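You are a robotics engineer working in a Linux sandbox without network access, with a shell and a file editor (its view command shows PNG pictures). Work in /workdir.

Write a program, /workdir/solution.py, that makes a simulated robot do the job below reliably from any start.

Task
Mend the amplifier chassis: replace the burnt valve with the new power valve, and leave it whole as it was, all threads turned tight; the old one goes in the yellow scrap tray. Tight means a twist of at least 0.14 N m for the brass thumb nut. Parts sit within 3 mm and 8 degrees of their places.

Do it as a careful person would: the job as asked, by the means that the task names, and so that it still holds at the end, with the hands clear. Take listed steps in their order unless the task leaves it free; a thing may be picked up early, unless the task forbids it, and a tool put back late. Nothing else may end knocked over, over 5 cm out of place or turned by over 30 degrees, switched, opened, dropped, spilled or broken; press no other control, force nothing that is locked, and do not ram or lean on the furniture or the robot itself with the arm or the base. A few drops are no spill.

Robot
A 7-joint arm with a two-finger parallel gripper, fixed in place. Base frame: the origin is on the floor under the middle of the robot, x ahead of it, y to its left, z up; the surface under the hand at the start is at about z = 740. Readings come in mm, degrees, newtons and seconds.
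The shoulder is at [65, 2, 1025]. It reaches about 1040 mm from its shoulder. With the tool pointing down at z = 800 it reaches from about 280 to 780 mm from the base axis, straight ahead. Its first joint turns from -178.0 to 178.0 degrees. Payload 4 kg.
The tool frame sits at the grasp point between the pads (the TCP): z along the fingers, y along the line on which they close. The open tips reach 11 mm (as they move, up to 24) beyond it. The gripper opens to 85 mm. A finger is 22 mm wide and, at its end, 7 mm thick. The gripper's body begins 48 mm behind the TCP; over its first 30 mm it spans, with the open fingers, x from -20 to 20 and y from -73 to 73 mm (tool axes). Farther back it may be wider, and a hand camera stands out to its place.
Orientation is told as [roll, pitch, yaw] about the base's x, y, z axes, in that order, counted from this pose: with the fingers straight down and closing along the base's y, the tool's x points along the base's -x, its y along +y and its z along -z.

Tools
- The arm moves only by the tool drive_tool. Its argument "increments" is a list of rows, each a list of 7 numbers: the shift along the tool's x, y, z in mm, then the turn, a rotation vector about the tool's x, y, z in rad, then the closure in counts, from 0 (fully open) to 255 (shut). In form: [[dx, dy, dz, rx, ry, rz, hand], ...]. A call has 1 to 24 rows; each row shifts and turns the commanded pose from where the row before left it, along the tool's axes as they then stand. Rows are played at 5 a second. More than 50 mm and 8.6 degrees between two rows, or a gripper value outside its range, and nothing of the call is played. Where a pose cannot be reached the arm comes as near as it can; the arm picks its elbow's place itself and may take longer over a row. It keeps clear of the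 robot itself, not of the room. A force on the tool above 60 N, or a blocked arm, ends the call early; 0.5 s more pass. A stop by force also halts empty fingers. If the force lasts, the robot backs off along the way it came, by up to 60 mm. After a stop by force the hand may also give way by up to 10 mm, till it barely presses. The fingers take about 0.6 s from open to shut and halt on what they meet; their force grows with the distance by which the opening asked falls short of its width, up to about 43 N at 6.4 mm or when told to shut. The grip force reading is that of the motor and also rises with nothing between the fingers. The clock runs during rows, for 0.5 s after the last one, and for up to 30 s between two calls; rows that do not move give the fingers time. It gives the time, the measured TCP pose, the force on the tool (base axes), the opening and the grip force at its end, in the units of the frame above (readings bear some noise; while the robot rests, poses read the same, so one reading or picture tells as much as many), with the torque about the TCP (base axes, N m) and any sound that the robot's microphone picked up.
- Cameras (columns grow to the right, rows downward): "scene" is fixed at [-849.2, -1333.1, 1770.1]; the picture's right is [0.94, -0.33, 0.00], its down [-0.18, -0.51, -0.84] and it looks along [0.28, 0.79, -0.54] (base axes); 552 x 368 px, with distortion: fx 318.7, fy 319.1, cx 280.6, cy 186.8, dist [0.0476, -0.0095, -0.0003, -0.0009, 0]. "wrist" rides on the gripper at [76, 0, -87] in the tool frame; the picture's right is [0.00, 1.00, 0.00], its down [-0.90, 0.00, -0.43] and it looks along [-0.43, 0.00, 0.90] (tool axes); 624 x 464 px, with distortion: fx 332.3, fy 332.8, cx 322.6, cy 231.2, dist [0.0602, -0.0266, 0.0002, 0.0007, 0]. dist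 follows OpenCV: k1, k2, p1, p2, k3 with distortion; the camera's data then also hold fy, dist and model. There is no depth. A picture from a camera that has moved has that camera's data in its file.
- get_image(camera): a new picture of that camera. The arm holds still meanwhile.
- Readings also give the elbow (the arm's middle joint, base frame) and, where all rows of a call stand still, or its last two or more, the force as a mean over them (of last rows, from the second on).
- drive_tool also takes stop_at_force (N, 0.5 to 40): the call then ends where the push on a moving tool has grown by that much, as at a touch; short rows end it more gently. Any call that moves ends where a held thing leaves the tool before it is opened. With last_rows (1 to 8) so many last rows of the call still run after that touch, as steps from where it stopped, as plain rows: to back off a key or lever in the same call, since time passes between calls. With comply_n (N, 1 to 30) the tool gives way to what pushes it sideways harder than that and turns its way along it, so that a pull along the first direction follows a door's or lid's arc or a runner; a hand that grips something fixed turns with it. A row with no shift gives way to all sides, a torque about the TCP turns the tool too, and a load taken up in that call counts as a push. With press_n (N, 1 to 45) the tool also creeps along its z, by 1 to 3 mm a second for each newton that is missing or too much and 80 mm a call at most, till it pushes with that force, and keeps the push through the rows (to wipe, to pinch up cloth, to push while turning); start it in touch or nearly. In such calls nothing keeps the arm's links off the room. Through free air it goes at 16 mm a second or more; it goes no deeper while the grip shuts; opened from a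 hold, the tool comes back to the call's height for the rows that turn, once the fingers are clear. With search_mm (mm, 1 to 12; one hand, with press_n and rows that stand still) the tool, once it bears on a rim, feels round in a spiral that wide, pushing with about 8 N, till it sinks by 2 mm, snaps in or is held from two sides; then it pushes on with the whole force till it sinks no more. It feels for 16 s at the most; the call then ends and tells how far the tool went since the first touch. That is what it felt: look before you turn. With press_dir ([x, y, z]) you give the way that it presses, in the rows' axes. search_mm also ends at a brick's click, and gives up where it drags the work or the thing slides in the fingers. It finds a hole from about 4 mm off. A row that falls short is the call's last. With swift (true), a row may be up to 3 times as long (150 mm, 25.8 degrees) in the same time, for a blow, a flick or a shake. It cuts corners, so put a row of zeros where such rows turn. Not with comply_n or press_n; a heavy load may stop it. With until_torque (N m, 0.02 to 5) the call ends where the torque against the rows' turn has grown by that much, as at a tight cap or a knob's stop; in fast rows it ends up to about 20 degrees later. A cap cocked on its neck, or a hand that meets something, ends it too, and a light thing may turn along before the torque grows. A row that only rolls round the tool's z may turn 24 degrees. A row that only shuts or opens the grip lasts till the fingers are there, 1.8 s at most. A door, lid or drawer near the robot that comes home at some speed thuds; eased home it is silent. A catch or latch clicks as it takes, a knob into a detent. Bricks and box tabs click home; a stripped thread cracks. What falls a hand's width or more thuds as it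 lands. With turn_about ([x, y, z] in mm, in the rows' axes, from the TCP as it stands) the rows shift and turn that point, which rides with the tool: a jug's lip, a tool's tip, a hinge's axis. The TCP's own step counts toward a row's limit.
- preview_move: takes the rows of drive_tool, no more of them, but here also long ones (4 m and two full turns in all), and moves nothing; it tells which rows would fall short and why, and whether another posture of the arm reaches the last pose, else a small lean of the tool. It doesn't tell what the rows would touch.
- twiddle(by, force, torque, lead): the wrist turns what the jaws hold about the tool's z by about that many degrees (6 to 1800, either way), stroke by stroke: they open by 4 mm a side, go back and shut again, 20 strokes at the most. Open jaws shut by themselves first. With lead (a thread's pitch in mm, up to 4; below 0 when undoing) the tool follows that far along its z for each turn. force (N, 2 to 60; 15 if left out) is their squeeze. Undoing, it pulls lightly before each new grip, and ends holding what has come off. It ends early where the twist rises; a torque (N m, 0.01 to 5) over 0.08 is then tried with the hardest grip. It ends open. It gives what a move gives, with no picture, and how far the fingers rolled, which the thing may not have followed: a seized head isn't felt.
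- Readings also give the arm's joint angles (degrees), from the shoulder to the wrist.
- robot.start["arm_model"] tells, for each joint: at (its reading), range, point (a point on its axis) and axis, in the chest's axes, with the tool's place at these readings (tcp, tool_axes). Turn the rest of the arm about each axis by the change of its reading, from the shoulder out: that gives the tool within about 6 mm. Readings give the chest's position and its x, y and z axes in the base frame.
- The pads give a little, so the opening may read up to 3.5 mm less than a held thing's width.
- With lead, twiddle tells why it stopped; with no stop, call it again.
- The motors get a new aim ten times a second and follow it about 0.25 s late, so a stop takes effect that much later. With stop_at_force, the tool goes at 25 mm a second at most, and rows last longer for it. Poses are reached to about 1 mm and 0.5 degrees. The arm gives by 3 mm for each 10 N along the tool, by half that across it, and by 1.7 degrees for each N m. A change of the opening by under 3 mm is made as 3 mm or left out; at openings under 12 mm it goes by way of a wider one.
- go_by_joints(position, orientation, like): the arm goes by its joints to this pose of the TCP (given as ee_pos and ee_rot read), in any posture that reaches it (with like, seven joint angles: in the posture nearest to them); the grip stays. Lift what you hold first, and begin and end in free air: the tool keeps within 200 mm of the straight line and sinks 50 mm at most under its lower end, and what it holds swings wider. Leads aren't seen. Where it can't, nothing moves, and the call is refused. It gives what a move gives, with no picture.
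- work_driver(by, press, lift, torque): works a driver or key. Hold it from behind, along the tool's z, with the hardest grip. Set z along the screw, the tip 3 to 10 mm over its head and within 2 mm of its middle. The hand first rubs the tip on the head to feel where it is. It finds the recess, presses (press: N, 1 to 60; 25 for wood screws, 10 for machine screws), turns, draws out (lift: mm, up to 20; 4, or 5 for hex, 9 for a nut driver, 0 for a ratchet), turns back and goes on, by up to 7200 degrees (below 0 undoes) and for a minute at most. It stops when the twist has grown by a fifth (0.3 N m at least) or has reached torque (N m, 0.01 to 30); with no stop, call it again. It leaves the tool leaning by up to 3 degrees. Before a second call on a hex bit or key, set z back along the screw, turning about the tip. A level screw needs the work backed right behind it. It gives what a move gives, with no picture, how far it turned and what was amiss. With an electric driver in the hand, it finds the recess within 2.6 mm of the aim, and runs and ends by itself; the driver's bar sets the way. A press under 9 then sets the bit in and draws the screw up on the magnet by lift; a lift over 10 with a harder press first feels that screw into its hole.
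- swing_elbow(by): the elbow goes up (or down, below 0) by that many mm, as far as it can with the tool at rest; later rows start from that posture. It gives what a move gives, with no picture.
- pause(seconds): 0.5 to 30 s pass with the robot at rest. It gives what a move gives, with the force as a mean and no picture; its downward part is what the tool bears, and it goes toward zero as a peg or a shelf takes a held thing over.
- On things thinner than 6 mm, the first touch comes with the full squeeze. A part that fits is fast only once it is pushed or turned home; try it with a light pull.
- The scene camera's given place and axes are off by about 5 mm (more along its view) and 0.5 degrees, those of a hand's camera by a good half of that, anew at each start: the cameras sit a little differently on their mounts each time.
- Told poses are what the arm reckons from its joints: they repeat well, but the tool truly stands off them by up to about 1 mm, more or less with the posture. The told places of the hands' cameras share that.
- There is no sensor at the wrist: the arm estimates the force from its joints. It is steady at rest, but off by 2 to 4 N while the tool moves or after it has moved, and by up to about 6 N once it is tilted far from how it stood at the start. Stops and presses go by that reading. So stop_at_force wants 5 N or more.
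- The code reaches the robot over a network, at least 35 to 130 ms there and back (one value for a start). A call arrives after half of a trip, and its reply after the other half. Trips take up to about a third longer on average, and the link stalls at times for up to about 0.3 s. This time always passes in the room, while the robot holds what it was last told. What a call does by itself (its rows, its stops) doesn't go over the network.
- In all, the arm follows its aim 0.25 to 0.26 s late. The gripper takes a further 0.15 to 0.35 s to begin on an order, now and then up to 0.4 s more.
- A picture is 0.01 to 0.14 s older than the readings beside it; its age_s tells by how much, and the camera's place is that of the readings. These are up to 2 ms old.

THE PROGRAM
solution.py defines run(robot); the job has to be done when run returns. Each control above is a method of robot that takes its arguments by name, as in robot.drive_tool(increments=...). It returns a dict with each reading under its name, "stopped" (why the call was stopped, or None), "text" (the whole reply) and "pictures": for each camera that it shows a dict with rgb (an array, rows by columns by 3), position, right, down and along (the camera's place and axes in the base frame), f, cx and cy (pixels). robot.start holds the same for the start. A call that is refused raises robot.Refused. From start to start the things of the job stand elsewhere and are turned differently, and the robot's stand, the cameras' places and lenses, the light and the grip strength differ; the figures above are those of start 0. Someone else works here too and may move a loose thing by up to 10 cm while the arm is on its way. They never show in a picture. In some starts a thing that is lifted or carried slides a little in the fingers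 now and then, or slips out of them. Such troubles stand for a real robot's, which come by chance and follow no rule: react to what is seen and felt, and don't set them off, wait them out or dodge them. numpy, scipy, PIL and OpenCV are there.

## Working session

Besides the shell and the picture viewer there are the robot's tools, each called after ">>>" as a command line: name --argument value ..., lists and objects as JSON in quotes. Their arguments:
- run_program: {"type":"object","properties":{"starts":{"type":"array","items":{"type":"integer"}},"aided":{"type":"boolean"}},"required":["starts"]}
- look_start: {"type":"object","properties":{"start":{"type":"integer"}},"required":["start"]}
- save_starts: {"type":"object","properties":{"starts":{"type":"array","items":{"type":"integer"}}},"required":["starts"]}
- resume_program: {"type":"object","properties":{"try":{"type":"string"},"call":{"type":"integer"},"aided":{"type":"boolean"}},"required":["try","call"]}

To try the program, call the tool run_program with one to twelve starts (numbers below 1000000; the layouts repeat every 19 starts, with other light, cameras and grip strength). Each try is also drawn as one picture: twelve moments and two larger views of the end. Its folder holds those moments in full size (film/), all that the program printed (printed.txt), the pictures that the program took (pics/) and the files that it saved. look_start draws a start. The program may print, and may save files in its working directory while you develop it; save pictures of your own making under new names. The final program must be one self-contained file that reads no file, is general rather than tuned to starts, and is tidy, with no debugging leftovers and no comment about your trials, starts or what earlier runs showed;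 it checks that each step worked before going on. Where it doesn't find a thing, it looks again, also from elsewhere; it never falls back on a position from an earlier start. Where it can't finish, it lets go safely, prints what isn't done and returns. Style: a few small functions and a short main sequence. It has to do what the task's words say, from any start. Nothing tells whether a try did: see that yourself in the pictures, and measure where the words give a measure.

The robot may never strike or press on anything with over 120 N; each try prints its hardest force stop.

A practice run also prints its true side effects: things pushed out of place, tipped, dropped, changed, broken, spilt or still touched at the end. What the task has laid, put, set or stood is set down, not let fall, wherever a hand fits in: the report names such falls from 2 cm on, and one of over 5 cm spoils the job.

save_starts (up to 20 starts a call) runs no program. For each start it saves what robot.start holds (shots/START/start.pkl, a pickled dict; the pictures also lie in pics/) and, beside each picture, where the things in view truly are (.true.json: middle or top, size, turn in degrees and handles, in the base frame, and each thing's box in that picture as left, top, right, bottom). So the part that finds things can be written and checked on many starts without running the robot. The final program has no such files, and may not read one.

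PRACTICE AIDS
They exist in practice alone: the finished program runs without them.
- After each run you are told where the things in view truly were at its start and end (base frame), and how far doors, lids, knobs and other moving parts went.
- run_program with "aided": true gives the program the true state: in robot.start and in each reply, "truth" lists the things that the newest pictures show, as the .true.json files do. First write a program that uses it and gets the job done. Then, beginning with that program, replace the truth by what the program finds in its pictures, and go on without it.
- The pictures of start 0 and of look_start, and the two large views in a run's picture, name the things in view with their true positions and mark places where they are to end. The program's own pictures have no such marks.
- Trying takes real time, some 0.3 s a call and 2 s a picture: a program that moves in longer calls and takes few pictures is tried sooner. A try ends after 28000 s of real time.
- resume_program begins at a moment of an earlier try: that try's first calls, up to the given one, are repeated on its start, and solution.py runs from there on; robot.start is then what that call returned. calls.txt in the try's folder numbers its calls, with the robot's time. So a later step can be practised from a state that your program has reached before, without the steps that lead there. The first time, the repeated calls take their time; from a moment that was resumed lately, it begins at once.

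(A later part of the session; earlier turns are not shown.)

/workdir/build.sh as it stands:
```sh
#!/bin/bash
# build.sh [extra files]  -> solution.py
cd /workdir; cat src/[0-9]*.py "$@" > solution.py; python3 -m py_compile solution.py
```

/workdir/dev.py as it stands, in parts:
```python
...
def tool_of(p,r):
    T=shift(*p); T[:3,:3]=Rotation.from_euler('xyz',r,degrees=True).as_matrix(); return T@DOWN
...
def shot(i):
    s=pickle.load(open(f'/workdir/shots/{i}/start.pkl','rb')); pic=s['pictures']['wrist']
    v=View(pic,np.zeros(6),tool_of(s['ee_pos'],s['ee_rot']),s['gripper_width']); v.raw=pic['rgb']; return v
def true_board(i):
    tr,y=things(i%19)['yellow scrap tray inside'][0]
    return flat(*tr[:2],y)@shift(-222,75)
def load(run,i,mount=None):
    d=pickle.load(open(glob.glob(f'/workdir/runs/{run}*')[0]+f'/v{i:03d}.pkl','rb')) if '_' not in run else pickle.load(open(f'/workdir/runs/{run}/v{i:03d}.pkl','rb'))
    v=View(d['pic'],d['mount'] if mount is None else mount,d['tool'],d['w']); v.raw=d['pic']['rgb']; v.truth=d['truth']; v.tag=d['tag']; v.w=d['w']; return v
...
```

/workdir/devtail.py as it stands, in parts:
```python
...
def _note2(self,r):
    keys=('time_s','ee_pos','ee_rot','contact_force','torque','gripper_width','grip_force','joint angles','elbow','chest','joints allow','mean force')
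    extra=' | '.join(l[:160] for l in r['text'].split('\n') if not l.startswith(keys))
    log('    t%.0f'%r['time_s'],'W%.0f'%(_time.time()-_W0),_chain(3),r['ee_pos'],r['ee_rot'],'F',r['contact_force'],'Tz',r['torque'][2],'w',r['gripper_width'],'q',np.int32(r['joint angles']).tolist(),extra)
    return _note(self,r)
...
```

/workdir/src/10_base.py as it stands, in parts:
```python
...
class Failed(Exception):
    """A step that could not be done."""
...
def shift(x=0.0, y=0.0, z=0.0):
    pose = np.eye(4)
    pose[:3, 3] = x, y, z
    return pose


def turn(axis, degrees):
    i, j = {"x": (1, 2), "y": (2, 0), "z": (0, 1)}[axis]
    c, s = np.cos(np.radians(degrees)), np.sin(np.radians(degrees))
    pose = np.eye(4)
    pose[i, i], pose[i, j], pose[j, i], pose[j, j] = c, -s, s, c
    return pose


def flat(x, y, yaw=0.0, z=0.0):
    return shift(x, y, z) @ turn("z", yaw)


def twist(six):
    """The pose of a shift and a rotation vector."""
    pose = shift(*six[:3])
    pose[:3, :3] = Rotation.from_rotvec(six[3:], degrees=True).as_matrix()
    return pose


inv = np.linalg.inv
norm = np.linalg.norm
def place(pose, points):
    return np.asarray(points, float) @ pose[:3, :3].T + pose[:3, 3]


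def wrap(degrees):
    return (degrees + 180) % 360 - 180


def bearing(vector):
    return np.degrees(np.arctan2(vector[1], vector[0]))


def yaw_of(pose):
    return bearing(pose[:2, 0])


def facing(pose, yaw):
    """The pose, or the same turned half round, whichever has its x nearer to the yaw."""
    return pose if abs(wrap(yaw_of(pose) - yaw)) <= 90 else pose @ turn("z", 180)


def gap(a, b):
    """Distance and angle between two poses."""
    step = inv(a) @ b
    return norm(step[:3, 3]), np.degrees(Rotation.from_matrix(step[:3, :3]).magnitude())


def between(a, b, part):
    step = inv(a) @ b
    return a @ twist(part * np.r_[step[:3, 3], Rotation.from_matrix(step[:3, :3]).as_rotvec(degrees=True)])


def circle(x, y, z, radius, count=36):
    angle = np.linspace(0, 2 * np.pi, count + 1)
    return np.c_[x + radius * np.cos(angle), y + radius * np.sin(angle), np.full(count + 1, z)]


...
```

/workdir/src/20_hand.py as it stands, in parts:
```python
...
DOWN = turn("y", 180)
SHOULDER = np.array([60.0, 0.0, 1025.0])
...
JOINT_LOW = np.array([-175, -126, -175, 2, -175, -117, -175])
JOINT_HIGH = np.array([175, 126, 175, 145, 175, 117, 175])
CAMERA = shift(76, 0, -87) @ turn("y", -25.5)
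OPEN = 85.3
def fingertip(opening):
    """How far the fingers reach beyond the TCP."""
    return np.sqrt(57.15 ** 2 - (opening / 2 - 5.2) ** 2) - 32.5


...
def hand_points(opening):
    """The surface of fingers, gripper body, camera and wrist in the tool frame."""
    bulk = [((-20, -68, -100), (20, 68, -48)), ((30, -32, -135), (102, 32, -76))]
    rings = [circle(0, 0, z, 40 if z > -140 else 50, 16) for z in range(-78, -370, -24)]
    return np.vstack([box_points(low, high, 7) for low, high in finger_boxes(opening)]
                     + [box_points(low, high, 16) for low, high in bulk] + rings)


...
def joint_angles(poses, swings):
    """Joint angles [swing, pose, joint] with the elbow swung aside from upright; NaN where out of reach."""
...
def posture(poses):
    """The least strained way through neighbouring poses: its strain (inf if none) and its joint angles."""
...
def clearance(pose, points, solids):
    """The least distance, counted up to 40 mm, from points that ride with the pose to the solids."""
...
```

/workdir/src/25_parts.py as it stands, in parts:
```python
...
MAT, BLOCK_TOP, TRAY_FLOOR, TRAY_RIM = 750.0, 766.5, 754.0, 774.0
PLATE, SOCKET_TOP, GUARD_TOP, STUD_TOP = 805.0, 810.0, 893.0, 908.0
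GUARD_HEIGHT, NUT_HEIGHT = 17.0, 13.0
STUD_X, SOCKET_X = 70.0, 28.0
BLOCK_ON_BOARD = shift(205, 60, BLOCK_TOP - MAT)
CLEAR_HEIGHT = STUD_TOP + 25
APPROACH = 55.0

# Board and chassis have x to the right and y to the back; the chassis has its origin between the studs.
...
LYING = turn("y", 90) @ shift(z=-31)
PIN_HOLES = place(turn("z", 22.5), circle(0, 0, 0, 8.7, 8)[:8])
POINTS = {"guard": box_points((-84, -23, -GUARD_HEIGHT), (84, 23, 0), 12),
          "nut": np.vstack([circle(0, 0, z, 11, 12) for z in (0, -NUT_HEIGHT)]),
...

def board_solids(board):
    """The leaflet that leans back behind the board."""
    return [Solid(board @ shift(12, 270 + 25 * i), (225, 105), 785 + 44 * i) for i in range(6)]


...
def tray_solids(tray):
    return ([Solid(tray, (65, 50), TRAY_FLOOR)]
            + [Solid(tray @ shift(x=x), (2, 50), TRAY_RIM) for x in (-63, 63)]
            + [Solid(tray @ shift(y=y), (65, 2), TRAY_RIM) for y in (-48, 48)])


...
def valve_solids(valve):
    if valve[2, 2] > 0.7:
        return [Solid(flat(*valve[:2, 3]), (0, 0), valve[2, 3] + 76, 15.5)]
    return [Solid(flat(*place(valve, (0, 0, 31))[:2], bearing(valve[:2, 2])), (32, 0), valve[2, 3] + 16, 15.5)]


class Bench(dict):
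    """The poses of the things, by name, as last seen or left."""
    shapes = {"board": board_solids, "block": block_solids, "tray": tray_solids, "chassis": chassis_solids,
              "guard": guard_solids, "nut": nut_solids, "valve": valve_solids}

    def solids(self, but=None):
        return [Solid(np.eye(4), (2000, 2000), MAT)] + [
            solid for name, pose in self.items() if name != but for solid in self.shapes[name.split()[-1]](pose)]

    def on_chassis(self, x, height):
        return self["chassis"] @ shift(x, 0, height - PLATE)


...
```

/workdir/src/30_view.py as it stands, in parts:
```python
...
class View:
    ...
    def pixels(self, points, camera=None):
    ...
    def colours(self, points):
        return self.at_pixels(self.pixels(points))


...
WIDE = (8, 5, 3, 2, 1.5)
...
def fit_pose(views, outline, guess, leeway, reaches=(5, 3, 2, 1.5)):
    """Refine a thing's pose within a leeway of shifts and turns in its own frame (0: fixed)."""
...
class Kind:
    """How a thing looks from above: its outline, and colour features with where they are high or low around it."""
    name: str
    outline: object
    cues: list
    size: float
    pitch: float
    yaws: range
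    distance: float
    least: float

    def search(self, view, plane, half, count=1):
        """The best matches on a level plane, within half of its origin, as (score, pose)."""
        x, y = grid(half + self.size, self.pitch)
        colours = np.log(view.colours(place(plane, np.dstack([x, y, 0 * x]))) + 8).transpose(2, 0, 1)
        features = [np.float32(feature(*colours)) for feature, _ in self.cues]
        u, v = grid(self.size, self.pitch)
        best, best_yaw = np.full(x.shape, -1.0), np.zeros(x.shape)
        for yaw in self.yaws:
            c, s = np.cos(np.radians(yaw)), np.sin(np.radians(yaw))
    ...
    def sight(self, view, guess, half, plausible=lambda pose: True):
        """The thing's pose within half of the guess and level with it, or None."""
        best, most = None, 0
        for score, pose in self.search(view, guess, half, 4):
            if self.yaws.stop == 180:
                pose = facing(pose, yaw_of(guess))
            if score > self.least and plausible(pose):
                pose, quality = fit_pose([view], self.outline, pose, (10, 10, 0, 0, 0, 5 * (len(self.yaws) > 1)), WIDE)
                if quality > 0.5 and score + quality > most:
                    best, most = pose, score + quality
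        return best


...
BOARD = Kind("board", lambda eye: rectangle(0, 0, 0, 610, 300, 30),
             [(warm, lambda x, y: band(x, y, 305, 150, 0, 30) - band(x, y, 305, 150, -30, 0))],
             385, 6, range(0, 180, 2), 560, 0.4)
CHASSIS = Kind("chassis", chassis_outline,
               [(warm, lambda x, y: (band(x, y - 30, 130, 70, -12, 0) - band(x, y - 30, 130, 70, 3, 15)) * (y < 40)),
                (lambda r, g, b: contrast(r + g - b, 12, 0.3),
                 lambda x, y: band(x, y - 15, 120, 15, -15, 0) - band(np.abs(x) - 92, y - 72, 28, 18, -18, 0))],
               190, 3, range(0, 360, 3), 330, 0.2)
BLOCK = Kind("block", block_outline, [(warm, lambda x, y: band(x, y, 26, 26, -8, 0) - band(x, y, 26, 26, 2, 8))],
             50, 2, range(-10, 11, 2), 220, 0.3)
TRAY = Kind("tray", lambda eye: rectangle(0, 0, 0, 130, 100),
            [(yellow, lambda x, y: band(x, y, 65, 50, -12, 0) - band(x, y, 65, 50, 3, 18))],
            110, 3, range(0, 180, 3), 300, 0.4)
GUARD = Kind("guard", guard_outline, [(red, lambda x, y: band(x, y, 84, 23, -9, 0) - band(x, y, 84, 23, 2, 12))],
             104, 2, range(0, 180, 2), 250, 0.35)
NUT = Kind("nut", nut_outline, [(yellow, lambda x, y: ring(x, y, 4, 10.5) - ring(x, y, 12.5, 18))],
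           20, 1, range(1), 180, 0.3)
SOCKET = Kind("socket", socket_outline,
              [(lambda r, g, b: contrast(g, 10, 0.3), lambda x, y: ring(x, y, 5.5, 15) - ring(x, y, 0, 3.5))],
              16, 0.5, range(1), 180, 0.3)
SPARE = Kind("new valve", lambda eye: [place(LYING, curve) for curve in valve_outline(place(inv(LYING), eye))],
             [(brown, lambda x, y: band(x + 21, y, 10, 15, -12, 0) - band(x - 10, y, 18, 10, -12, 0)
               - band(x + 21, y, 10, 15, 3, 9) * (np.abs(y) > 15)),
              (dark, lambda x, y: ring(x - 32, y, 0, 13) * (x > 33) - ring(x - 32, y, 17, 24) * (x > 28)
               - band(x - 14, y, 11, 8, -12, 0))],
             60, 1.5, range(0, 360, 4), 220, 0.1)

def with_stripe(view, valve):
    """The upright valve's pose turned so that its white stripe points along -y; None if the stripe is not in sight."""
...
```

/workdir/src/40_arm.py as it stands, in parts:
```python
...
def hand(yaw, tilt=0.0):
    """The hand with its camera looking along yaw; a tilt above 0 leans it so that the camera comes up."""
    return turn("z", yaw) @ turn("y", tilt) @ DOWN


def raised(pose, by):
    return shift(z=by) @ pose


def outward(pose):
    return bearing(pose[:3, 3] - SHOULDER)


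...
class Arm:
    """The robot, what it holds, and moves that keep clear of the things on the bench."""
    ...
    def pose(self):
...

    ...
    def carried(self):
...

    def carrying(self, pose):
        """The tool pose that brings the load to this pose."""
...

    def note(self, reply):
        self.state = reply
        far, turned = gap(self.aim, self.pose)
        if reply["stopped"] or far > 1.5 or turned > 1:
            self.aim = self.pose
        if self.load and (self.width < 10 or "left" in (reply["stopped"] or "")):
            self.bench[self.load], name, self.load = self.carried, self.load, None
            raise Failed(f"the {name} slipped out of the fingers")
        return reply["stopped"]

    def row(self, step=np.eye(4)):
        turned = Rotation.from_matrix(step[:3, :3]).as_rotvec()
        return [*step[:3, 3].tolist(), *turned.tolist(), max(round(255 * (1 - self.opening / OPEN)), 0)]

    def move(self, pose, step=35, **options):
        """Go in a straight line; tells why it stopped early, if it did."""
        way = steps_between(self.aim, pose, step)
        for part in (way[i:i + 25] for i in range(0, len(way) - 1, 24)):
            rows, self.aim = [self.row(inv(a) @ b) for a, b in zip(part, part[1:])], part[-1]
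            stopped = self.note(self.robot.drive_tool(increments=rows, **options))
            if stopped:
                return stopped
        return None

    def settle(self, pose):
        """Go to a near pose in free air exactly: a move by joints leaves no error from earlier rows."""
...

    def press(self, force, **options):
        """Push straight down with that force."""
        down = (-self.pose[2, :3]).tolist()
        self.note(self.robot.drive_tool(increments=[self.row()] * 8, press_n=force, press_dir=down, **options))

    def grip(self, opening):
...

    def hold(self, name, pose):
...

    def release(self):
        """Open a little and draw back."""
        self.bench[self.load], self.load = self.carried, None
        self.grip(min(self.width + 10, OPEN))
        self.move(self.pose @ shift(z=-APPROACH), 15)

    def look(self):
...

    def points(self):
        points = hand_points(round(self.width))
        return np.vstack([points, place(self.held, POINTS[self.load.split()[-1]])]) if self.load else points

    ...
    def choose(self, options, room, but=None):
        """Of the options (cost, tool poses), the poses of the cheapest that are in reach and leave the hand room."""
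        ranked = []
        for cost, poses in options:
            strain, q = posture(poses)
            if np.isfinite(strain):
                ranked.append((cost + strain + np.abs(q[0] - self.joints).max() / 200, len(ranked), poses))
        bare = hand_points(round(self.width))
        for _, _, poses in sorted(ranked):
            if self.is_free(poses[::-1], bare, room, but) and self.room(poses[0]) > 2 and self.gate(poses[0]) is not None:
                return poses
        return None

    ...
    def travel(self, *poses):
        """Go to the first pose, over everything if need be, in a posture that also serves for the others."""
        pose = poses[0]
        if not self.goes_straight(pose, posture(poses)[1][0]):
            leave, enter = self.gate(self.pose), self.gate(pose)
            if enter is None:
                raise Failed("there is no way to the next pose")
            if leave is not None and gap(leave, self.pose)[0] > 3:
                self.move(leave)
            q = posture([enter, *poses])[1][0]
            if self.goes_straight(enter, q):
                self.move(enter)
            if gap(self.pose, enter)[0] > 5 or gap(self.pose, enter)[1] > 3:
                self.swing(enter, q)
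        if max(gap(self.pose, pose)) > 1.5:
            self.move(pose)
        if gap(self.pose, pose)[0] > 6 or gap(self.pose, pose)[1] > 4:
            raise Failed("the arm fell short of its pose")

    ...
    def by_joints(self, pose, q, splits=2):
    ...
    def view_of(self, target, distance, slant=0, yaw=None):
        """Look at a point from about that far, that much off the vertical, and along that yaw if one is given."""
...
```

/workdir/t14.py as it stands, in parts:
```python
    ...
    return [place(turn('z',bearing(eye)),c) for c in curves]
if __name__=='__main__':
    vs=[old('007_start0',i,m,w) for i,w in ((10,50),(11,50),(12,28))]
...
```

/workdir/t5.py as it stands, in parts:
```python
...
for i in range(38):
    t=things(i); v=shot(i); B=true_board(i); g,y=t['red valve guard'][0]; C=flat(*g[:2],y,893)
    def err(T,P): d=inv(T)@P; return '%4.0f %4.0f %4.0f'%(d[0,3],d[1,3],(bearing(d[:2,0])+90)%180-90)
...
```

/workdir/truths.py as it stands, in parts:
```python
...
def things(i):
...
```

```bash
cd /workdir
python3 - <<'EOF'
import pickle,numpy as np,glob
for d in sorted(glob.glob('shots/*/start.pkl'))[:40:3]:
    s=pickle.load(open(d,'rb')); print(d,s['chest position'],s['chest axes'][0],s['ee_pos'],s['ee_rot'])
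print(type(s['arm_model']), str(s['arm_model'])[:900])
EOF
python3 - <<'EOF'
import re
p='/workdir/src/40_arm.py'; s=open(p).read()
s=s.replace('''        if reply["stopped"] or far > 1.5 or turned > 1:
            self.aim = self.pose
        if self.load and (self.width < 10 or "left" in (reply["stopped"] or "")):
            self.bench[self.load], name, self.load = self.carried, self.load, None
            raise Failed(f"the {name} slipped out of the fingers")
        return reply["stopped"]
''','''        stopped = reply["stopped"] or ""
        if stopped or far > 8 or turned > 4:
            self.aim = self.pose
        if self.load and (self.width < 10 or "left" in stopped):
            name, self.load = self.load, None
            self.bench[name] = fallen(name, self.carried)
            raise Failed(f"the {name} slipped out of the fingers")
        return stopped
''')
s=s.replace('''            if stopped:
                return stopped
        return None
''','''            if stopped:
                return stopped
        return ""
''')
s=s.replace('''        """Push straight down with that force."""
        down = (-self.pose[2, :3]).tolist()
        self.note(self.robot.drive_tool(increments=[self.row()] * 8, press_n=force, press_dir=down, **options))
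''','''        """Push straight down with that force, then rest where the push has led."""
        down = (-self.pose[2, :3]).tolist()
        self.note(self.robot.drive_tool(increments=[self.row()] * 8, press_n=force, press_dir=down, **options))
        self.by_joints(self.pose, self.joints, 0)

    def spin(self, sense):
        """Turn a nut by one swing of the wrist (sense 1 tightens, -1 undoes), following its thread."""
        roll, lead = turn("z", sense * SWING / 10), shift(z=sense * PITCH * SWING / 360)
        rows = [self.row(step, 0) for step in [np.eye(4)] + [roll] * 10]
        rows += [self.row(step) for step in [np.eye(4), lead] + [inv(roll)] * 10]
        self.aim = self.aim @ lead
        if self.note(self.robot.drive_tool(increments=rows)):
            raise Failed("the hand was stopped while it turned a nut")

    def twiddle(self, by, **options):
        stopped = self.note(self.robot.twiddle(by=by, lead=PITCH * np.sign(by).item(), force=25, **options))
        self.aim = self.pose
        return stopped
''')
s=s.replace('''    def row(self, step=np.eye(4)):
        turned = Rotation.from_matrix(step[:3, :3]).as_rotvec()
        return [*step[:3, 3].tolist(), *turned.tolist(), max(round(255 * (1 - self.opening / OPEN)), 0)]
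''','''    def row(self, step=np.eye(4), opening=None):
        turned = Rotation.from_matrix(step[:3, :3]).as_rotvec()
        opening = min(self.opening if opening is None else opening, OPEN)
        return [*step[:3, 3].tolist(), *turned.tolist(), round(255 * (1 - opening / OPEN))]
''')
s=s.replace('''        self.grip(min(self.width + 10, OPEN))
        self.move(self.pose @ shift(z=-APPROACH), 15)
''','''        self.grip(self.width + 9)
        self.draw_back()

    def draw_back(self):
        self.move(self.aim @ BACK, 15)
''')
s=s.replace('"""Open a little and draw back."""','"""Open a little and leave the load where it is."""')
s=s.replace("        bare = hand_points(round(self.width))\n","        bare = hand_points(round(self.width) + (9 if self.load else 0))\n")
open(p,'w').write(s)

p='/workdir/src/25_parts.py'; s=open(p).read()
s=s.replace("APPROACH = 55.0\n","BACK = shift(z=-55)\nPITCH, SWING = 1.0, 239.0\n")
s=s.replace('''class Bench(dict):''','''def kind_of(name):
    return name.split()[-1]


def fallen(name, pose):
    """The likely pose of a thing that has fallen onto the mat from this pose."""
    level = flat(*pose[:2, 3], yaw_of(pose), MAT + RESTING[kind_of(name)])
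    return level @ LYING if kind_of(name) == "valve" else level


class Bench(dict):''')
s=s.replace("self.shapes[name.split()[-1]]","self.shapes[kind_of(name)]")
s=s.replace("GUARD_HEIGHT, NUT_HEIGHT = 17.0, 13.0\n","GUARD_HEIGHT, NUT_HEIGHT = 17.0, 13.0\nNUT_TOP = GUARD_TOP + NUT_HEIGHT\n")
s=s.replace('''POINTS = {"guard"''','''RESTING = {"guard": GUARD_HEIGHT, "nut": NUT_HEIGHT, "valve": 15.5}
WIDTH = {"guard": 46, "nut": 21, "valve": 28.5}
POINTS = {"guard"''')
open(p,'w').write(s)
p='/workdir/src/40_arm.py'; s=open(p).read()
s=s.replace("POINTS[self.load.split()[-1]]","POINTS[kind_of(self.load)]")
open(p,'w').write(s)
p='/workdir/src/30_view.py'; s=open(p).read()
s=s.replace("    least: float\n","    least: float\n    quality: float = 0.5\n")
s=s.replace("if quality > 0.5 and score + quality > most","if quality > self.quality and score + quality > most")
s=s.replace("190, 3, range(0, 360, 3), 330, 0.2)","190, 3, range(0, 360, 3), 330, 0.2, 0.65)")
s=s.replace("60, 1.5, range(0, 360, 4), 220, 0.1)","60, 1.5, range(0, 360, 4), 220, 0.25, 0.65)")
s=s.replace('SPARE = Kind("new valve"','SPARE = Kind("lying valve"')
open(p,'w').write(s)
EOF
grep -n APPROACH src/*.py
```

```text
shots/0/start.pkl [0.2, -0.0, 1024.9] [1.0, 0.0004, 0.0] [375.9, -16.8, 1129.7] [0.0, 0.0, 0.0]
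shots/11/start.pkl [0.0, 0.1, 1024.8] [1.0, 0.0, 0.0] [246.6, 283.7, 1154.7] [0.0, 0.0, 0.0]
shots/14/start.pkl [-0.0, 0.2, 1024.8] [1.0, 0.0004, 0.0] [275.6, -339.7, 1130.1] [0.0, 0.0, 0.1]
shots/17/start.pkl [0.1, -0.1, 1024.6] [1.0, 0.0, 0.0] [368.4, 74.3, 1189.3] [0.0, 0.0, 0.0]
shots/2/start.pkl [0.1, 0.0, 1024.9] [1.0, 0.0, 0.0] [331.2, -178.1, 1194.2] [0.0, 0.0, 0.0]
shots/22/start.pkl [-0.0, 0.1, 1024.8] [1.0, -0.0002, 0.0] [430.6, -161.4, 1118.2] [0.0, 0.0, 0.0]
shots/25/start.pkl [0.0, 0.0, 1024.8] [1.0, 0.0, 0.0] [282.8, 360.4, 1095.9] [0.0, 0.0, 0.0]
shots/28/start.pkl [-0.1, 0.1, 1024.8] [1.0, 0.0, 0.0] [227.9, 298.6, 1127.5] [0.1, 0.0, 0.0]
shots/30/start.pkl [-0.0, -0.1, 1024.8] [1.0, 0.0, 0.0] [223.4, 302.8, 1178.6] [0.2, 0.0, 0.0]
shots/33/start.pkl [0.1, 0.0, 1024.7] [1.0, 0.0, 0.0] [435.5, -147.8, 1116.0] [0.0, 0.0, 0.0]
shots/36/start.pkl [-0.1, 0.0, 1024.8] [1.0, 0.0, 0.0] [256.1, 275.4, 1179.2] [0.0, 0.0, 0.0]
shots/5/start.pkl [0.1, 0.1, 1024.7] [1.0, 0.0004, 0.0] [397.0, -231.9, 1114.6] [0.0, 0.0, 0.0]
shots/8/start.pkl [-0.0, 0.1, 1024.7] [1.0, 0.0, 0.0] [368.3, -75.9, 1169.4] [0.0, 0.0, 0.1]
<class 'dict'> {'at': [-5.16, 0.44, 9.06, 83.46, -0.1, 96.13, -165.7], 'range': [[-175.0, 175.0], [-126.0, 126.0], [-175.0, 175.0], [2.0, 145.0], [-175.0, 175.0], [-117.0, 117.0], [-175.0, 175.0]], 'point': [[60.0, 0.0, -128.4], [59.5, -5.4, 0.0], [60.6, -11.8, 210.4], [63.7, -5.8, 420.7], [266.2, -50.5, 442.9], [368.3, -76.2, 454.2], [368.3, -76.0, 286.7]], 'axis': [[0.0, 0.0, 1.0], [0.09, 0.9959, 0.0], [-0.0077, 0.0007, -1.0], [0.2458, 0.9693, -0.0012], [-0.9639, 0.2443, -0.1064], [0.2456, 0.9694, 0.0005], [0.0003, -0.0006, 1.0]], 'slides': [False, False, False, False, False, False, False], 'tcp': [368.3, -75.9, 144.7], 'tool_axes': [[-1.0, -0.0014, 0.0003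], [-0.0014, 1.0, 0.0006], [-0.0003, 0.0006, -1.0]]}
```

```bash
cd /workdir && sed -i 's/(self.width < 10 or "left" in stopped)/self.width < 10/' src/40_arm.py && rm src/50_bench.py && cat > src/50_find.py <<'EOF'


# ---------------------------------------------------------------- finding things

def find(arm, kind, guess, plausible=lambda pose: True):
    """Look for a thing around a guess: from above, then from farther off and from other sides."""
    for scale, slant, side in ((1, 0, None), (1.6, 0, 90), (1.6, 15, -90), (2, 15, 180)):
        view = arm.view_of(guess[:3, 3], scale * kind.distance, slant, side and outward(guess) + side)
        pose = kind.sight(view, guess, 120 * scale ** 1.5, plausible)
        if pose is not None and (scale > 1 or gap(pose, guess)[0] > kind.distance / 5):
            pose = kind.sight(arm.view_of(pose[:3, 3], kind.distance), pose, 30, plausible)
        if pose is not None:
            return pose
    raise Failed(f"the {kind.name} was not found")


def find_board(arm):
    """Look around for the grey board; gives a view of it."""
    view, first = arm.look(), outward(arm.pose)
    for side in sorted(range(-120, 121, 40), key=lambda side: abs(side - first)):
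        for _ in range(3):
            score, guess = BOARD.search(view, shift(z=MAT), 850)[0]
            if score < 0.25:
                break
            view = arm.view_of(guess[:3, 3], BOARD.distance)
            board = BOARD.sight(view, guess, 60)
            if board is not None:
                arm.bench["board"] = facing(board, outward(board) - 90)
                return view
        view = arm.view_of(place(flat(*SHOULDER[:2], side), (550, 0, MAT)), BOARD.distance)
    raise Failed("the board was not found")


def find_chassis(arm):
    """Find the chassis again, in case it has been moved with all that is on it."""
    bench = arm.bench
    old, new = bench["chassis"], find(arm, CHASSIS, bench["chassis"])
    if gap(old, new)[0] > 3 or gap(old, new)[1] > 1.5:
        bench.update({name: new @ inv(old) @ pose for name, pose in bench.items() if is_mounted(pose)})


def find_loose(arm, name):
    """Find a thing that lies on or beside the board."""
    bench, kind = arm.bench, {"nut": NUT, "guard": GUARD, "valve": SPARE, "tray": TRAY}[kind_of(name)]
    last = bench[name] @ inv(LYING) if kind is SPARE else bench[name]
    guess = flat(*last[:2, 3], yaw_of(last), MAT + RESTING[kind_of(name)])

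    def plausible(pose):
        x, y, _ = place(inv(bench["board"]), pose[:3, 3])
        return abs(x) < 380 and -230 < y < 175 and clearance(pose, [(0, 0, -4)], bench.solids(name)[1:]) > 0

    found = find(arm, kind, guess, plausible)
    bench[name] = found @ LYING if kind is SPARE else found


def sight(view, name, pose, held=False):
    """The exact pose of a thing that should be at about this one."""
    if kind_of(name) == "nut":
        seen = NUT.sight(view, pose, 10)
    else:
        if kind_of(name) == "guard":
            outline, leeway = guard_outline, (3, 1, 2, 1, 1, 1) if held else (5, 5, 0, 0, 0, 3)
        else:
            outline = valve_outline
            leeway = (2, 2, 3, 1.5, 1.5, 0) if held else (3, 3, 0, 0, 0, 0) if is_upright(pose) else (0, 2, 2, 2, 0, 0)
        seen, quality = fit_pose([view], outline, pose, leeway, (12, *WIDE))
        seen = seen if quality > 0.5 else None
    if seen is None:
        raise Failed(f"the {name} is not where it should be")
    return seen


def calibrate(arm):
    """Work out the camera's mounting error and the chassis' exact pose from views of the two nuts."""
    bench = arm.bench
    near = min((bench.on_chassis(x, NUT_TOP) for x in STUDS.values()), key=lambda pose: norm(pose[:2, 3]))
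    views = [arm.view_of(bench.on_chassis(0, NUT_TOP)[:3, 3], GUARD.distance)]
    for side, height in ((60, 140), (60, 55), (-60, 55), (-120, 110)):
        arm.travel(shift(*near[:3, 3]) @ shift(z=height) @ hand(outward(near) + side))
        views.append(arm.look())
    seen = [(view, x, NUT.sight(view, bench.on_chassis(x, NUT_TOP), 18)) for view in views for x in STUDS.values()]
    seen = [(view, x, view.pixels(nut[:3, 3])) for view, x, nut in seen if nut is not None]

    def misses(numbers):
        chassis = bench.on_chassis(0, NUT_TOP) @ flat(*numbers[6:])
        return np.concatenate([view.pixels(place(chassis, (x, 0, 0)), view.told @ twist(numbers[:6])) - pixel
                               for view, x, pixel in seen] + [numbers[:3] / 6, numbers[3:6] / 0.6])

    fit = least_squares(misses, np.zeros(9), loss="soft_l1")
    if len(seen) < 5 or len({x for _, x, _ in seen}) < 2 or np.median(np.abs(fit.fun)) > 1:
        raise Failed("the nuts were not seen well enough")
    arm.mount, bench["chassis"] = fit.x[:6], bench["chassis"] @ flat(*fit.x[6:])


def survey(arm):
    """Find board, chassis, tray and block."""
    bench = arm.bench
    bench.clear()
    view = find_board(arm)
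    guess = GUARD.search(view, raised(bench["board"], GUARD_TOP - MAT), 300)[0][1]
    bench["tray"] = TRAY.search(view, raised(bench["board"], RESTING["tray"]), 380)[0][1]
    bench["block"] = bench["new valve"] = bench["board"] @ BLOCK_ON_BOARD
    bench["chassis"] = find(arm, CHASSIS, raised(guess, PLATE - GUARD_TOP))
    bench["guard"] = bench.on_chassis(0, GUARD_TOP)
    calibrate(arm)
    bench["guard"] = bench.on_chassis(0, GUARD_TOP)
    bench.update({name: bench.on_chassis(x, NUT_TOP) for name, x in STUDS.items()})
    bench["good valve"], bench["burnt valve"] = (bench.on_chassis(x, SOCKET_TOP) for x in (-SOCKET_X, SOCKET_X))


def find_standing_spare(arm):
    """Whether the new valve stands in its block; if so, note which way its stripe points."""
    bench = arm.bench
    block, stripe = bench["block"], yaw_of(bench["new valve"]) + 90
    yaws = sorted(outward(block) + np.array([15, 115, -115]), key=lambda yaw: abs(wrap(yaw - stripe)))
    for yaw in yaws:
        view = arm.view_of(place(block, (0, 0, 25)), 180, 40, yaw)
        try:
            valve = sight(view, "new valve", block)
        except Failed:
            if yaw == yaws[0]:
                return False
            continue
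        striped = with_stripe(view, valve)
        bench["new valve"] = flat(*valve[:2, 3], outward(block) + 90, BLOCK_TOP) if striped is None else striped
        if striped is not None:
            break
    return True


def find_spare(arm):
    """Find the new valve, standing in its block or lying."""
    bench = arm.bench
    if not (is_upright(bench["new valve"]) and find_standing_spare(arm)):
        find_loose(arm, "new valve")


def tell_valves_apart(arm):
    """The burnt valve is the one with a milky instead of a black dome."""
    bench, names = arm.bench, ("burnt valve", "good valve")
    dome = np.array([circle(0, 0, 64.2 + 11.9 * np.cos(a), 13.7 * np.sin(a), 12) for a in (0.2, 0.4, 0.6, 0.8)])
    for slant in (0, 20, 30):
        view = arm.view_of(bench.on_chassis(0, GUARD_TOP)[:3, 3], 200, slant)
        shades = [np.median(view.colours(place(bench[name], dome)).min(axis=2)) + 10 for name in names]
        if max(shades) > 1.8 * min(shades):
            bench["good valve"], bench["burnt valve"] = (bench[names[i]] for i in np.argsort(shades))
            return
    raise Failed("neither valve looks burnt")
EOF
cat > src/60_handle.py <<'EOF'


# ---------------------------------------------------------------- taking and setting down

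def reach_for(arm, name, grasps):
    """Bring the open fingers round a thing by the best of the grasps (cost, tool pose in the thing's frame)."""
    thing = arm.bench[name]
    arm.grip(WIDTH[kind_of(name)] + (8 if kind_of(name) == "valve" else 13))
    poses = arm.choose([(cost, [thing @ grasp @ BACK, thing @ grasp]) for cost, grasp in grasps], 1.5, name)
    if poses is None:
        raise Failed(f"the {name} is out of reach")
    arm.travel(*poses)
    arm.bench[name] = sight(arm.look(), name, thing)
    pose = arm.bench[name] @ inv(thing) @ poses[1]
    arm.settle(between(pose, pose @ BACK, 0.7))
    if arm.move(pose, 5, stop_at_force=10) and gap(arm.pose, pose)[0] > 3:
        arm.draw_back()
        raise Failed(f"the fingers met something on their way to the {name}")


def take(arm, name, grasps):
    """Grip a thing and lift it straight off its place."""
    reach_for(arm, name, grasps)
    opened = arm.opening
    arm.grip(0)
    if abs(arm.width - WIDTH[kind_of(name)]) > 3.5:
        arm.grip(opened)
        arm.draw_back()
        raise Failed(f"the {name} is not between the fingers")
    arm.hold(name, arm.bench[name])
    lift(arm)


def lift(arm):
    if arm.move(raised(arm.aim, 25), 4):
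        raise Failed(f"the {arm.load} does not come free")


def check_load(arm):
    """Measure how the load sits in the fingers now; gives the view."""
    view = arm.look()
    arm.hold(arm.load, sight(view, arm.load, arm.carried, held=True))
    return view


def hover(arm, places, height=40):
    """Carry the load to that height over the best of the places (cost, pose); gives that place."""
    poses = arm.choose([(cost, [arm.carrying(raised(pose, height)), arm.carrying(pose)]) for cost, pose in places], 1)
    if poses is None:
        raise Failed(f"no place for the {arm.load} is in reach")
    arm.travel(*poses)
    return poses[1] @ arm.held


def height_over(arm, seat):
    return arm.carried[2, 3] - seat[2, 3]


def put_down(arm, places):
    """Set the load down on the best of the places."""
    seat = hover(arm, places, 30)
    for _ in range(3):
        arm.move(arm.carrying(raised(seat, -5)), 4, stop_at_force=7)
        if height_over(arm, seat) < 6:
            break
    else:
        if height_over(arm, seat) > 15:
            raise Failed(f"something is in the way of the {arm.load}")
    arm.release()


def lower(arm, seat, start, enough):
    """Lower the load from a height onto its seat, feeling for the way in if it stops short; tells if it is in."""
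    arm.settle(arm.carrying(raised(seat, start)))
    arm.move(arm.carrying(raised(seat, -3)), 2, stop_at_force=7)
    if height_over(arm, seat) > enough:
        arm.press(10, search_mm=3)
    return height_over(arm, seat) <= enough


def laid(arm, spot):
    """The held valve's pose when it lies at a level pose with the hand on top of it."""
    return spot @ LYING @ turn("z", 180 - bearing(-inv(arm.held)[:2, 2]))


def free_spots(bench, kind, yaws, margin):
    """Level poses on the board where a thing of that kind keeps clear of all others, the front rows first."""
    board, solids = bench["board"], bench.solids()[1:]
    points = place(LYING, POINTS[kind]) if kind == "valve" else POINTS[kind]
    for y, x, yaw in product(range(-130, 131, 20), range(-280, 281, 20), yaws):
        spot = flat(x, y, yaw, RESTING[kind])
        if (np.abs(place(spot, points)[:, :2]) < (298, 143)).all() and clearance(board @ spot, points, solids) > margin:
            yield (y + 130) / 100 + gap(board @ spot, bench["chassis"])[0] / 400, board @ spot


def park(arm):
    """Set the load down on a free part of the board; a valve so that its dome points to the robot if it can."""
    kind = kind_of(arm.load)
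    spots = free_spots(arm.bench, kind, range(0, 360, 90 if kind == "nut" else 30), 30 if kind == "valve" else 20)
    if kind == "valve":
        spots = [(cost + abs(wrap(yaw_of(spot) - outward(spot) - 180)) / 30, laid(arm, spot)) for cost, spot in spots]
    put_down(arm, spots)
EOF
cat > src/70_job.py <<'EOF'


# ---------------------------------------------------------------- the new valve

def valve_grasp(along, side, lean, depth):
    """The hand on a valve: that far up, the camera that far round from the stripe, leaning off the valve's axis."""
    return shift(z=along) @ hand(90 + side, -lean) @ shift(z=-depth)


def standing_grasps(sides):
    return [(abs(side) / 20 + abs(lean - 20) / 15, valve_grasp(50, side, lean, 10))
            for side in sides for lean in (15, 25, 35, 45)]


def lying_grasps():
    """Grasps that stay just over the mat; the cheap ones come from the dome's side and can stand the valve up."""
    fingers = hand_points(36)
    for along, roll, lean, flip in product((10, 32, 38, 44, 50, 56, 62, 67), range(-30, 31, 10),
                                           (35, 45, 55, 70, 85, 100, 115, 130), (0, 180)):
        grasp = valve_grasp(along, roll - 90, lean, 0) @ turn("z", flip)
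        depth = (place(grasp, fingers)[:, 0].max() - 13.5) / grasp[0, 2]
        if depth < fingertip(28) - 3:
            cost = abs(along - 48) / 10 + abs(roll) / 15 + abs(lean - 45) / 30
            yield cost + (0 if stands_up(grasp) else 10), grasp @ shift(z=-depth)


def stands_up(grasp):
    """Whether a valve in this grasp can be set upright with the hand well over the bench."""
    return grasp[2, 2] < -0.55 and grasp[2, 0] < 0 and grasp[2, 3] > 40


def stand_in_block(arm):
    """Stand the held valve in its block, the stripe turned toward the robot as far as the arm allows."""
    block = arm.bench["block"]

    def places():
        return [(abs(side) / 25, flat(*block[:2, 3], outward(block) - 90 + side, BLOCK_TOP)) for side in range(-180, 180, 10)]

    hover(arm, [(0, pose) for _, pose in places()])
    striped = with_stripe(check_load(arm), arm.carried)
    unseen = arm.carried @ turn("z", bearing(-inv(arm.held)[:2, 2]) + 90 + 150)
    arm.hold(arm.load, unseen if striped is None else striped)
    seat = hover(arm, places())
    for _ in range(3):
        seen = BLOCK.sight(check_load(arm), block, 12)
        arm.bench["block"] = block = block if seen is None else seen
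        seat[:2, 3] = block[:2, 3]
        if lower(arm, seat, 18, 4):
            return arm.release()
        arm.move(arm.carrying(raised(seat, 40)), 5)
    raise Failed("the new valve does not go into its block")


def ready_spare(arm):
    """Get the new valve to stand in its block so that the hand can take it with the stripe facing the camera."""
    for _ in range(8):
        if not arm.load:
            find_spare(arm)
            valve = arm.bench["new valve"]
            if not is_upright(valve):
                take(arm, "new valve", lying_grasps())
            elif any(np.isfinite(posture([valve @ grasp @ BACK, valve @ grasp])[0]) for _, grasp in standing_grasps(FACING)):
                return
            else:
                take(arm, "new valve", standing_grasps(range(-180, 180, 10)))
        if stands_up(inv(arm.held)):
            stand_in_block(arm)
        else:
            park(arm)
    raise Failed("the new valve could not be set upright")


def plug_in(arm, socket):
    """Push the held valve into the socket, stripe to the front; tells if it went home."""
    seat = hover(arm, [(0, socket)])
    for error in (0, 0, 3.5, -3.5, 7, -7):
        view = check_load(arm)
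        striped, seen = with_stripe(view, arm.carried), SOCKET.sight(view, socket, 10)
        if seen is None:
            raise Failed("the socket is not where it should be")
        if striped is not None:
            arm.hold(arm.load, striped)
        seat = seen @ turn("z", error)
        if lower(arm, seat, 17, 8):
            arm.press(25)
            if height_over(arm, seat) < 2.5:
                return seen
        arm.move(arm.carrying(raised(seat, 40)), 4)
    raise Failed("the new valve does not go into its socket")


def fit_spare(arm, x):
    """Plug the new valve into the socket at x and leave it standing straight."""
    bench = arm.bench
    if arm.load != "new valve" and not is_mounted(bench["new valve"]):
        ready_spare(arm)
        socket = bench.on_chassis(x, SOCKET_TOP)
        take(arm, "new valve", [(cost + posture([socket @ grasp])[0], grasp) for cost, grasp in standing_grasps(FACING)])
    if arm.load:
        seat = plug_in(arm, bench.on_chassis(x, SOCKET_TOP))
        check_load(arm)
        arm.settle(arm.carrying(flat(*seat[:2, 3], yaw_of(arm.carried), arm.carried[2, 3])))
        arm.release()
    straighten(arm, bench.on_chassis(x, SOCKET_TOP))


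def straighten(arm, socket):
    """Check that the new valve stands home and upright in its socket; if not, take hold again and push it so."""
    for _ in range(3):
        views = [arm.view_of(place(socket, (0, 0, 40)), 170, 35, yaw_of(socket) + side) for side in (50, 130)]
        valve, quality = fit_pose(views, valve_outline, socket, (2, 2, 3, 3, 3, 0), WIDE)
        if quality < 0.5:
            raise Failed("the new valve is not seen in its socket")
        arm.bench["new valve"] = valve
        if valve[2, 3] < SOCKET_TOP + 2 and valve[2, 2] > np.cos(np.radians(2.5)):
            return
        reach_for(arm, "new valve", standing_grasps(FACING))
        arm.grip(0)
        arm.hold("new valve", arm.bench["new valve"])
        arm.settle(arm.carrying(flat(*valve[:2, 3], yaw_of(socket), valve[2, 3])))
        arm.press(25)
        arm.release()


# ---------------------------------------------------------------- nuts, guard and the burnt valve

def nut_grasp(nut, side):
    return shift(z=NUT_HEIGHT) @ hand(outward(nut) + side - yaw_of(nut))


def remove_nut(arm, name):
    """Undo a nut and park it."""
    bench = arm.bench
    if not arm.load and is_mounted(bench[name]):
        reach_for(arm, name, [(0, nut_grasp(bench[name], 60))])
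        while bench[name][2, 3] < NUT_TOP + THREAD - PITCH:
            arm.spin(-1)
            bench[name] = raised(bench[name], PITCH * SWING / 360)
        if not any("come off" in arm.twiddle(-720) for _ in range(5)):
            raise Failed(f"the {name} does not come off")
        arm.opening = 0
        arm.hold(name, arm.pose @ inv(shift(z=NUT_HEIGHT) @ DOWN))
        lift(arm)
    if arm.load:
        park(arm)
    else:
        find_loose(arm, name)


def fit_nut(arm, name):
    """Put a nut on its stud and turn it tight."""
    bench = arm.bench
    if not arm.load and not is_mounted(bench[name]):
        find_loose(arm, name)
        take(arm, name, [(0, nut_grasp(bench[name], side)) for side in range(-120, 121, 30)])
    if arm.load:
        stud = bench.on_chassis(STUDS[name], NUT_TOP)
        seat = shift(*stud[:3, 3]) @ hand(outward(stud) - 60) @ arm.held @ shift(*-inv(arm.held)[:3, 3] * 0)
        seat = hover(arm, [(0, flat(*stud[:2, 3], yaw_of(seat), NUT_TOP))], 45)
        check_load(arm)
        if not lower(arm, raised(seat, THREAD), 13, 3):
            arm.move(raised(arm.pose, 30), 5)
            raise Failed(f"the {name} does not go onto its stud")
        bench[name], arm.load = flat(*arm.carried[:2, 3], 0, NUT_TOP + THREAD), None
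        arm.grip(WIDTH["nut"] + 10)
        arm.settle(bench[name] @ nut_grasp(bench[name], -60))
    else:
        reach_for(arm, name, [(0, nut_grasp(bench[name], -60))])
    tighten(arm, name)


def tighten(arm, name):
    """Turn the nut between the fingers down until a further twist no longer moves it."""
    bench = arm.bench
    while bench[name][2, 3] > NUT_TOP + 1.2 * PITCH:
        arm.spin(1)
        bench[name] = raised(bench[name], -PITCH * SWING / 360)
    bench[name] = flat(*bench[name][:2, 3], 0, NUT_TOP)
    tight = False
    for _ in range(8):
        was_tight, tight = tight, "torque" in arm.twiddle(720, torque=TIGHT)
        if was_tight and tight and abs(arm.state["fingers rolled"]) < 90:
            return arm.draw_back()
        arm.settle(flat(*bench[name][:2, 3], outward(bench[name]) - 90, NUT_TOP + NUT_HEIGHT) @ DOWN)
    arm.draw_back()
    raise Failed(f"the {name} does not get tight")


def guard_grasps(bench):
    seat = bench.on_chassis(0, GUARD_TOP)
    return [(posture([seat @ grasp])[0], grasp) for grasp in (shift(z=8) @ hand(yaw) for yaw in (0, 180))]


def remove_guard(arm):
    if not arm.load and is_mounted(arm.bench["guard"]):
        take(arm, "guard", guard_grasps(arm.bench))
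    if arm.load:
        park(arm)
    else:
        find_loose(arm, "guard")


def fit_guard(arm):
    bench = arm.bench
    if not arm.load:
        find_loose(arm, "guard")
        take(arm, "guard", guard_grasps(bench))
    seat = hover(arm, [(0, bench.on_chassis(0, GUARD_TOP))], 45)
    check_load(arm)
    if not lower(arm, seat, 22, 2.5):
        arm.move(raised(arm.pose, 30), 5)
        raise Failed("the guard does not go onto its studs")
    arm.release()


def scrap_burnt_valve(arm):
    """Pull the burnt valve and lay it in the tray."""
    bench = arm.bench
    if not arm.load:
        if is_mounted(bench["burnt valve"]):
            find_loose(arm, "tray")
            take(arm, "burnt valve", [(abs(side) / 60 + (45 - lean) / 5, valve_grasp(50, side, lean, 13))
                                      for side in range(-180, 180, 10) for lean in (25, 35, 45)])
        else:
            raise Failed("the burnt valve has fallen")
    find_loose(arm, "tray")
    spots = [(slope / 5, bench["tray"] @ flat(0, 0, yaw, TRAY_FLOOR + 15.5 + 0.55 * slope - bench["tray"][2, 3]) @ turn("y", -slope))
             for yaw in range(0, 360, 10) for slope in (0, 10, 20)]
    put_down(arm, [(cost, laid(arm, spot)) for cost, spot in spots
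                   if clearance(laid(arm, spot), POINTS["valve"], tray_solids(bench["tray"])[1:]) > 4])


# ---------------------------------------------------------------- the job

def attempt(arm, step, *details):
    """Do a step; if it fails, look where the chassis is now and go on from the state reached."""
    for left in range(3, -1, -1):
        try:
            return step(arm, *details)
        except Failed as failure:
            if not left:
                raise
            print(f"Trying again: {failure}.")
            if "chassis" in arm.bench and step is not survey:
                try:
                    find_chassis(arm)
                except Failed:
                    pass


def hands_clear(arm):
    """Set down what is held and go up."""
    if arm.load:
        park(arm)
    gate = arm.gate(arm.pose)
    arm.move(raised(arm.pose if gate is None else gate, 40))


def run(robot):
    arm = Arm(robot, Bench())
    attempt(arm, survey)
    attempt(arm, ready_spare)
    for name in STUDS:
        attempt(arm, remove_nut, name)
    attempt(arm, remove_guard)
    attempt(arm, tell_valves_apart)
    x = SOCKET_X * np.sign(place(inv(arm.bench["chassis"]), arm.bench["burnt valve"][:3, 3])[0])
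    attempt(arm, scrap_burnt_valve)
    attempt(arm, fit_spare, x)
    attempt(arm, fit_guard)
    for name in STUDS:
        attempt(arm, fit_nut, name)
    hands_clear(arm)
EOF
python3 - <<'EOF'
p='/workdir/src/25_parts.py'; s=open(p).read()
s=s.replace("PITCH, SWING = 1.0, 239.0\n","PITCH, THREAD, SWING, TIGHT = 1.0, 6.3, 239.0, 0.25\nFACING = range(-40, 41, 10)\n")
s=s.replace("STUD_X, SOCKET_X = 70.0, 28.0\n",'STUD_X, SOCKET_X = 70.0, 28.0\nSTUDS = {"left nut": -STUD_X, "right nut": STUD_X}\n')
s=s.replace('"valve": 15.5}','"valve": 15.5, "tray": 20.0}')
s=s.replace("    if valve[2, 2] > 0.7:","    if is_upright(valve):")
s=s.replace('''def board_solids(board):''','''def is_upright(pose):
    return pose[2, 2] > 0.7


def is_mounted(pose):
    return pose[2, 3] > PLATE - 1


def board_solids(board):''')
open(p,'w').write(s)
EOF
./build.sh
```

```text
(no output)
```

```bash
cd /workdir && cat > mock.py <<'EOF'
import sys,time,json
from dev import *
W={}
def world(i,stripe=0,flipdome=0):
    t=things(i); b=true_board(i)
    if 'amplifier board' in t: c,y=t['amplifier board'][0]; b=flat(*c[:2],y)
    b=raised(b,MAT); W.clear(); W['board']=b; W['block']=b@BLOCK_ON_BOARD
    c,y=t['red valve guard'][0]; W['chassis']=flat(*c[:2],y,PLATE)
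    c,y=t['yellow scrap tray inside'][0]; W['tray']=flat(*c[:2],y,770)
    c,y=t['spare'][0]
    W['new valve']=flat(*W['block'][:2,3],y,BLOCK_TOP) if c[2]>780 else flat(*c[:2],y+90+180*flipdome,765.5)@LYING@turn('z',stripe)
class Robot:
    class Refused(Exception): pass
    def __init__(s,i):
        st=pickle.load(open(f'shots/{i}/start.pkl','rb')); s.start=st; s.cmd=tool_of(st['ee_pos'],st['ee_rot']); s.w=85.3; s.q=np.array(st['joint angles']); s.t=0; s.n=0; s.shut=21
    def reply(s,stopped=None,**k):
        s.n+=1
        return dict(ee_pos=s.cmd[:3,3].tolist(),ee_rot=Rotation.from_matrix((s.cmd@DOWN)[:3,:3]).as_euler('xyz',degrees=True),gripper_width=s.w,stopped=stopped,**{'joint angles':s.q,'fingers rolled':10},**k)
    def drive_tool(s,increments,stop_at_force=None,**o):
        assert len(increments)<=24; json.dumps(increments)
        for r in increments:
            assert norm(r[:3])<=50 and (np.degrees(norm(r[3:6]))<=8.6 or (norm(r[:5])<1e-9 and np.degrees(abs(r[5]))<=24)) and 0<=r[6]<=255,r
            new=s.cmd@twist(np.r_[r[:3],np.degrees(r[3:6])])
            qs=joint_angles([new],np.arange(-60,61,10))[:,0]; ok=np.all((qs>JOINT_LOW)&(qs<JOINT_HIGH),axis=1)
            if not ok.any(): print('   SHORT',new[:3,3]); return s.reply('fell short')
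            d=np.where(ok,np.abs(np.nan_to_num(qs)-s.q).max(1),1e9)
            if d.min()>60: print('   JUMP',s.q,qs[d.argmin()])
            s.q=qs[d.argmin()]; s.cmd=new; s.t+=.2
            s.w=85.3*(1-r[6]/255) if r[6]<255 else s.shut
        s.t+=.5
        if stop_at_force and ARM.load: s.cmd=raised(s.cmd,3)
        return s.reply()
    def go_by_joints(s,position,orientation,like):
        json.dumps([position,orientation,like])
        s.cmd=tool_of(position,orientation); s.t+=np.abs(s.q-like).max()/20+.5; s.q=np.array(like); return s.reply()
    def twiddle(s,by,**o):
        json.dumps([by,o]); s.t+=25; s.w=21 if by<0 else 31
        return s.reply('it has come off' if by<0 else 'the torque')
class V:
    def __init__(s,arm): s.camera=arm.pose@CAMERA
Arm.look=lambda self:V(self)
_hold,_rel,_reach=Arm.hold,Arm.release,reach_for
HELD=[None]
def hold(self,name,pose):
    if name=='new valve' and self.load is None: HELD[0]=inv(self.pose)@W[name]
    _hold(self,name,pose)
def rel(self):
    n=self.load
    if n=='new valve': W[n]=self.pose@HELD[0]
    p=place(inv(W['board']),self.carried[:3,3]); OUT.append(f'put {n.split()[0]}({p[0]:.0f},{p[1]:.0f})t{np.degrees(np.arccos(-self.pose[2,2])):.0f}')
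    _rel(self)
def reach_for(arm,name,grasps):
    arm.robot.shut=WIDTH[kind_of(name)]; _reach(arm,name,grasps)
    if 'valve' in name:
        g=inv(arm.bench[name])@arm.pose; OUT.append(f'take {name.split()[0]} lean{np.degrees(np.arccos(-g[2,2])):.0f} tilt{np.degrees(np.arccos(-arm.pose[2,2])):.0f}')
Arm.hold,Arm.release=hold,rel
def find(arm,kind,guess,plausible=lambda p:True):
    arm.view_of(guess[:3,3],kind.distance)
    if kind is SPARE: v=W['new valve']; guess=flat(*place(v,(0,0,31))[:2],bearing(v[:2,2]),765.5)
    if not plausible(guess): print('   IMPLAUSIBLE',kind.name)
    return guess
def sight(view,name,pose,held=False):
    if name=='new valve' and not held and is_upright(pose) and not is_upright(W[name]): raise Failed('x')
    return pose
def with_stripe(view,valve):
    v=ARM.pose@HELD[0] if ARM.load else W['new valve']
    return flat(*valve[:2,3],yaw_of(v),valve[2,3]) if abs(wrap(bearing(place(inv(v),view.camera[:3,3]))+90))<65 else None
Kind.sight=lambda self,view,guess,half,plausible=None:guess
def fit_pose(views,outline,guess,*a): return guess,1
def survey(arm):
    b=arm.bench; arm.view_of(W['board'][:3,3],560)
    for n in ('board','tray','block','chassis'): b[n]=W[n]
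    b['new valve']=b['block']; b['guard']=b.on_chassis(0,GUARD_TOP); find(arm,CHASSIS,b['chassis'])
    near=min((b.on_chassis(x,NUT_TOP) for x in STUDS.values()),key=lambda p:norm(p[:2,3]))
    for side,height in ((60,140),(60,55),(-60,55),(-120,110)): arm.travel(shift(*near[:3,3])@shift(z=height)@hand(outward(near)+side))
    b.update({name:b.on_chassis(x,NUT_TOP) for name,x in STUDS.items()})
    b['good valve'],b['burnt valve']=(b.on_chassis(x,SOCKET_TOP) for x in (-SOCKET_X,SOCKET_X))
def tell_valves_apart(arm): arm.view_of(arm.bench.on_chassis(0,GUARD_TOP)[:3,3],200)
_init=Arm.__init__
def init(self,*a):
    global ARM
    _init(self,*a); ARM=self
Arm.__init__=init
if __name__=='__main__':
  for a in sys.argv[1:]:
    i,stripe,fl=(list(map(int,a.split(',')))+[0,0])[:3]
    world(i,stripe,fl); r=Robot(i); OUT=[]; t0=time.time()
    try: run(r)
    except Failed as e: OUT.append('FAILED '+str(e))
    print(a,f'sim {r.t:.0f} calls {r.n} cpu {time.time()-t0:.0f}',' | '.join(OUT),flush=True)
EOF
timeout 500 python3 mock.py 0 1
```

```text
Traceback (most recent call last):
  File "/workdir/mock.py", line 88, in <module>
    try: run(r)
         ~~~^^^
  File "<string>", line 1324, in run
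  File "<string>", line 1302, in attempt
  File "<string>", line 912, in survey
  File "<string>", line 835, in find_board
  File "<string>", line 487, in search
AttributeError: 'V' object has no attribute 'colours'
```

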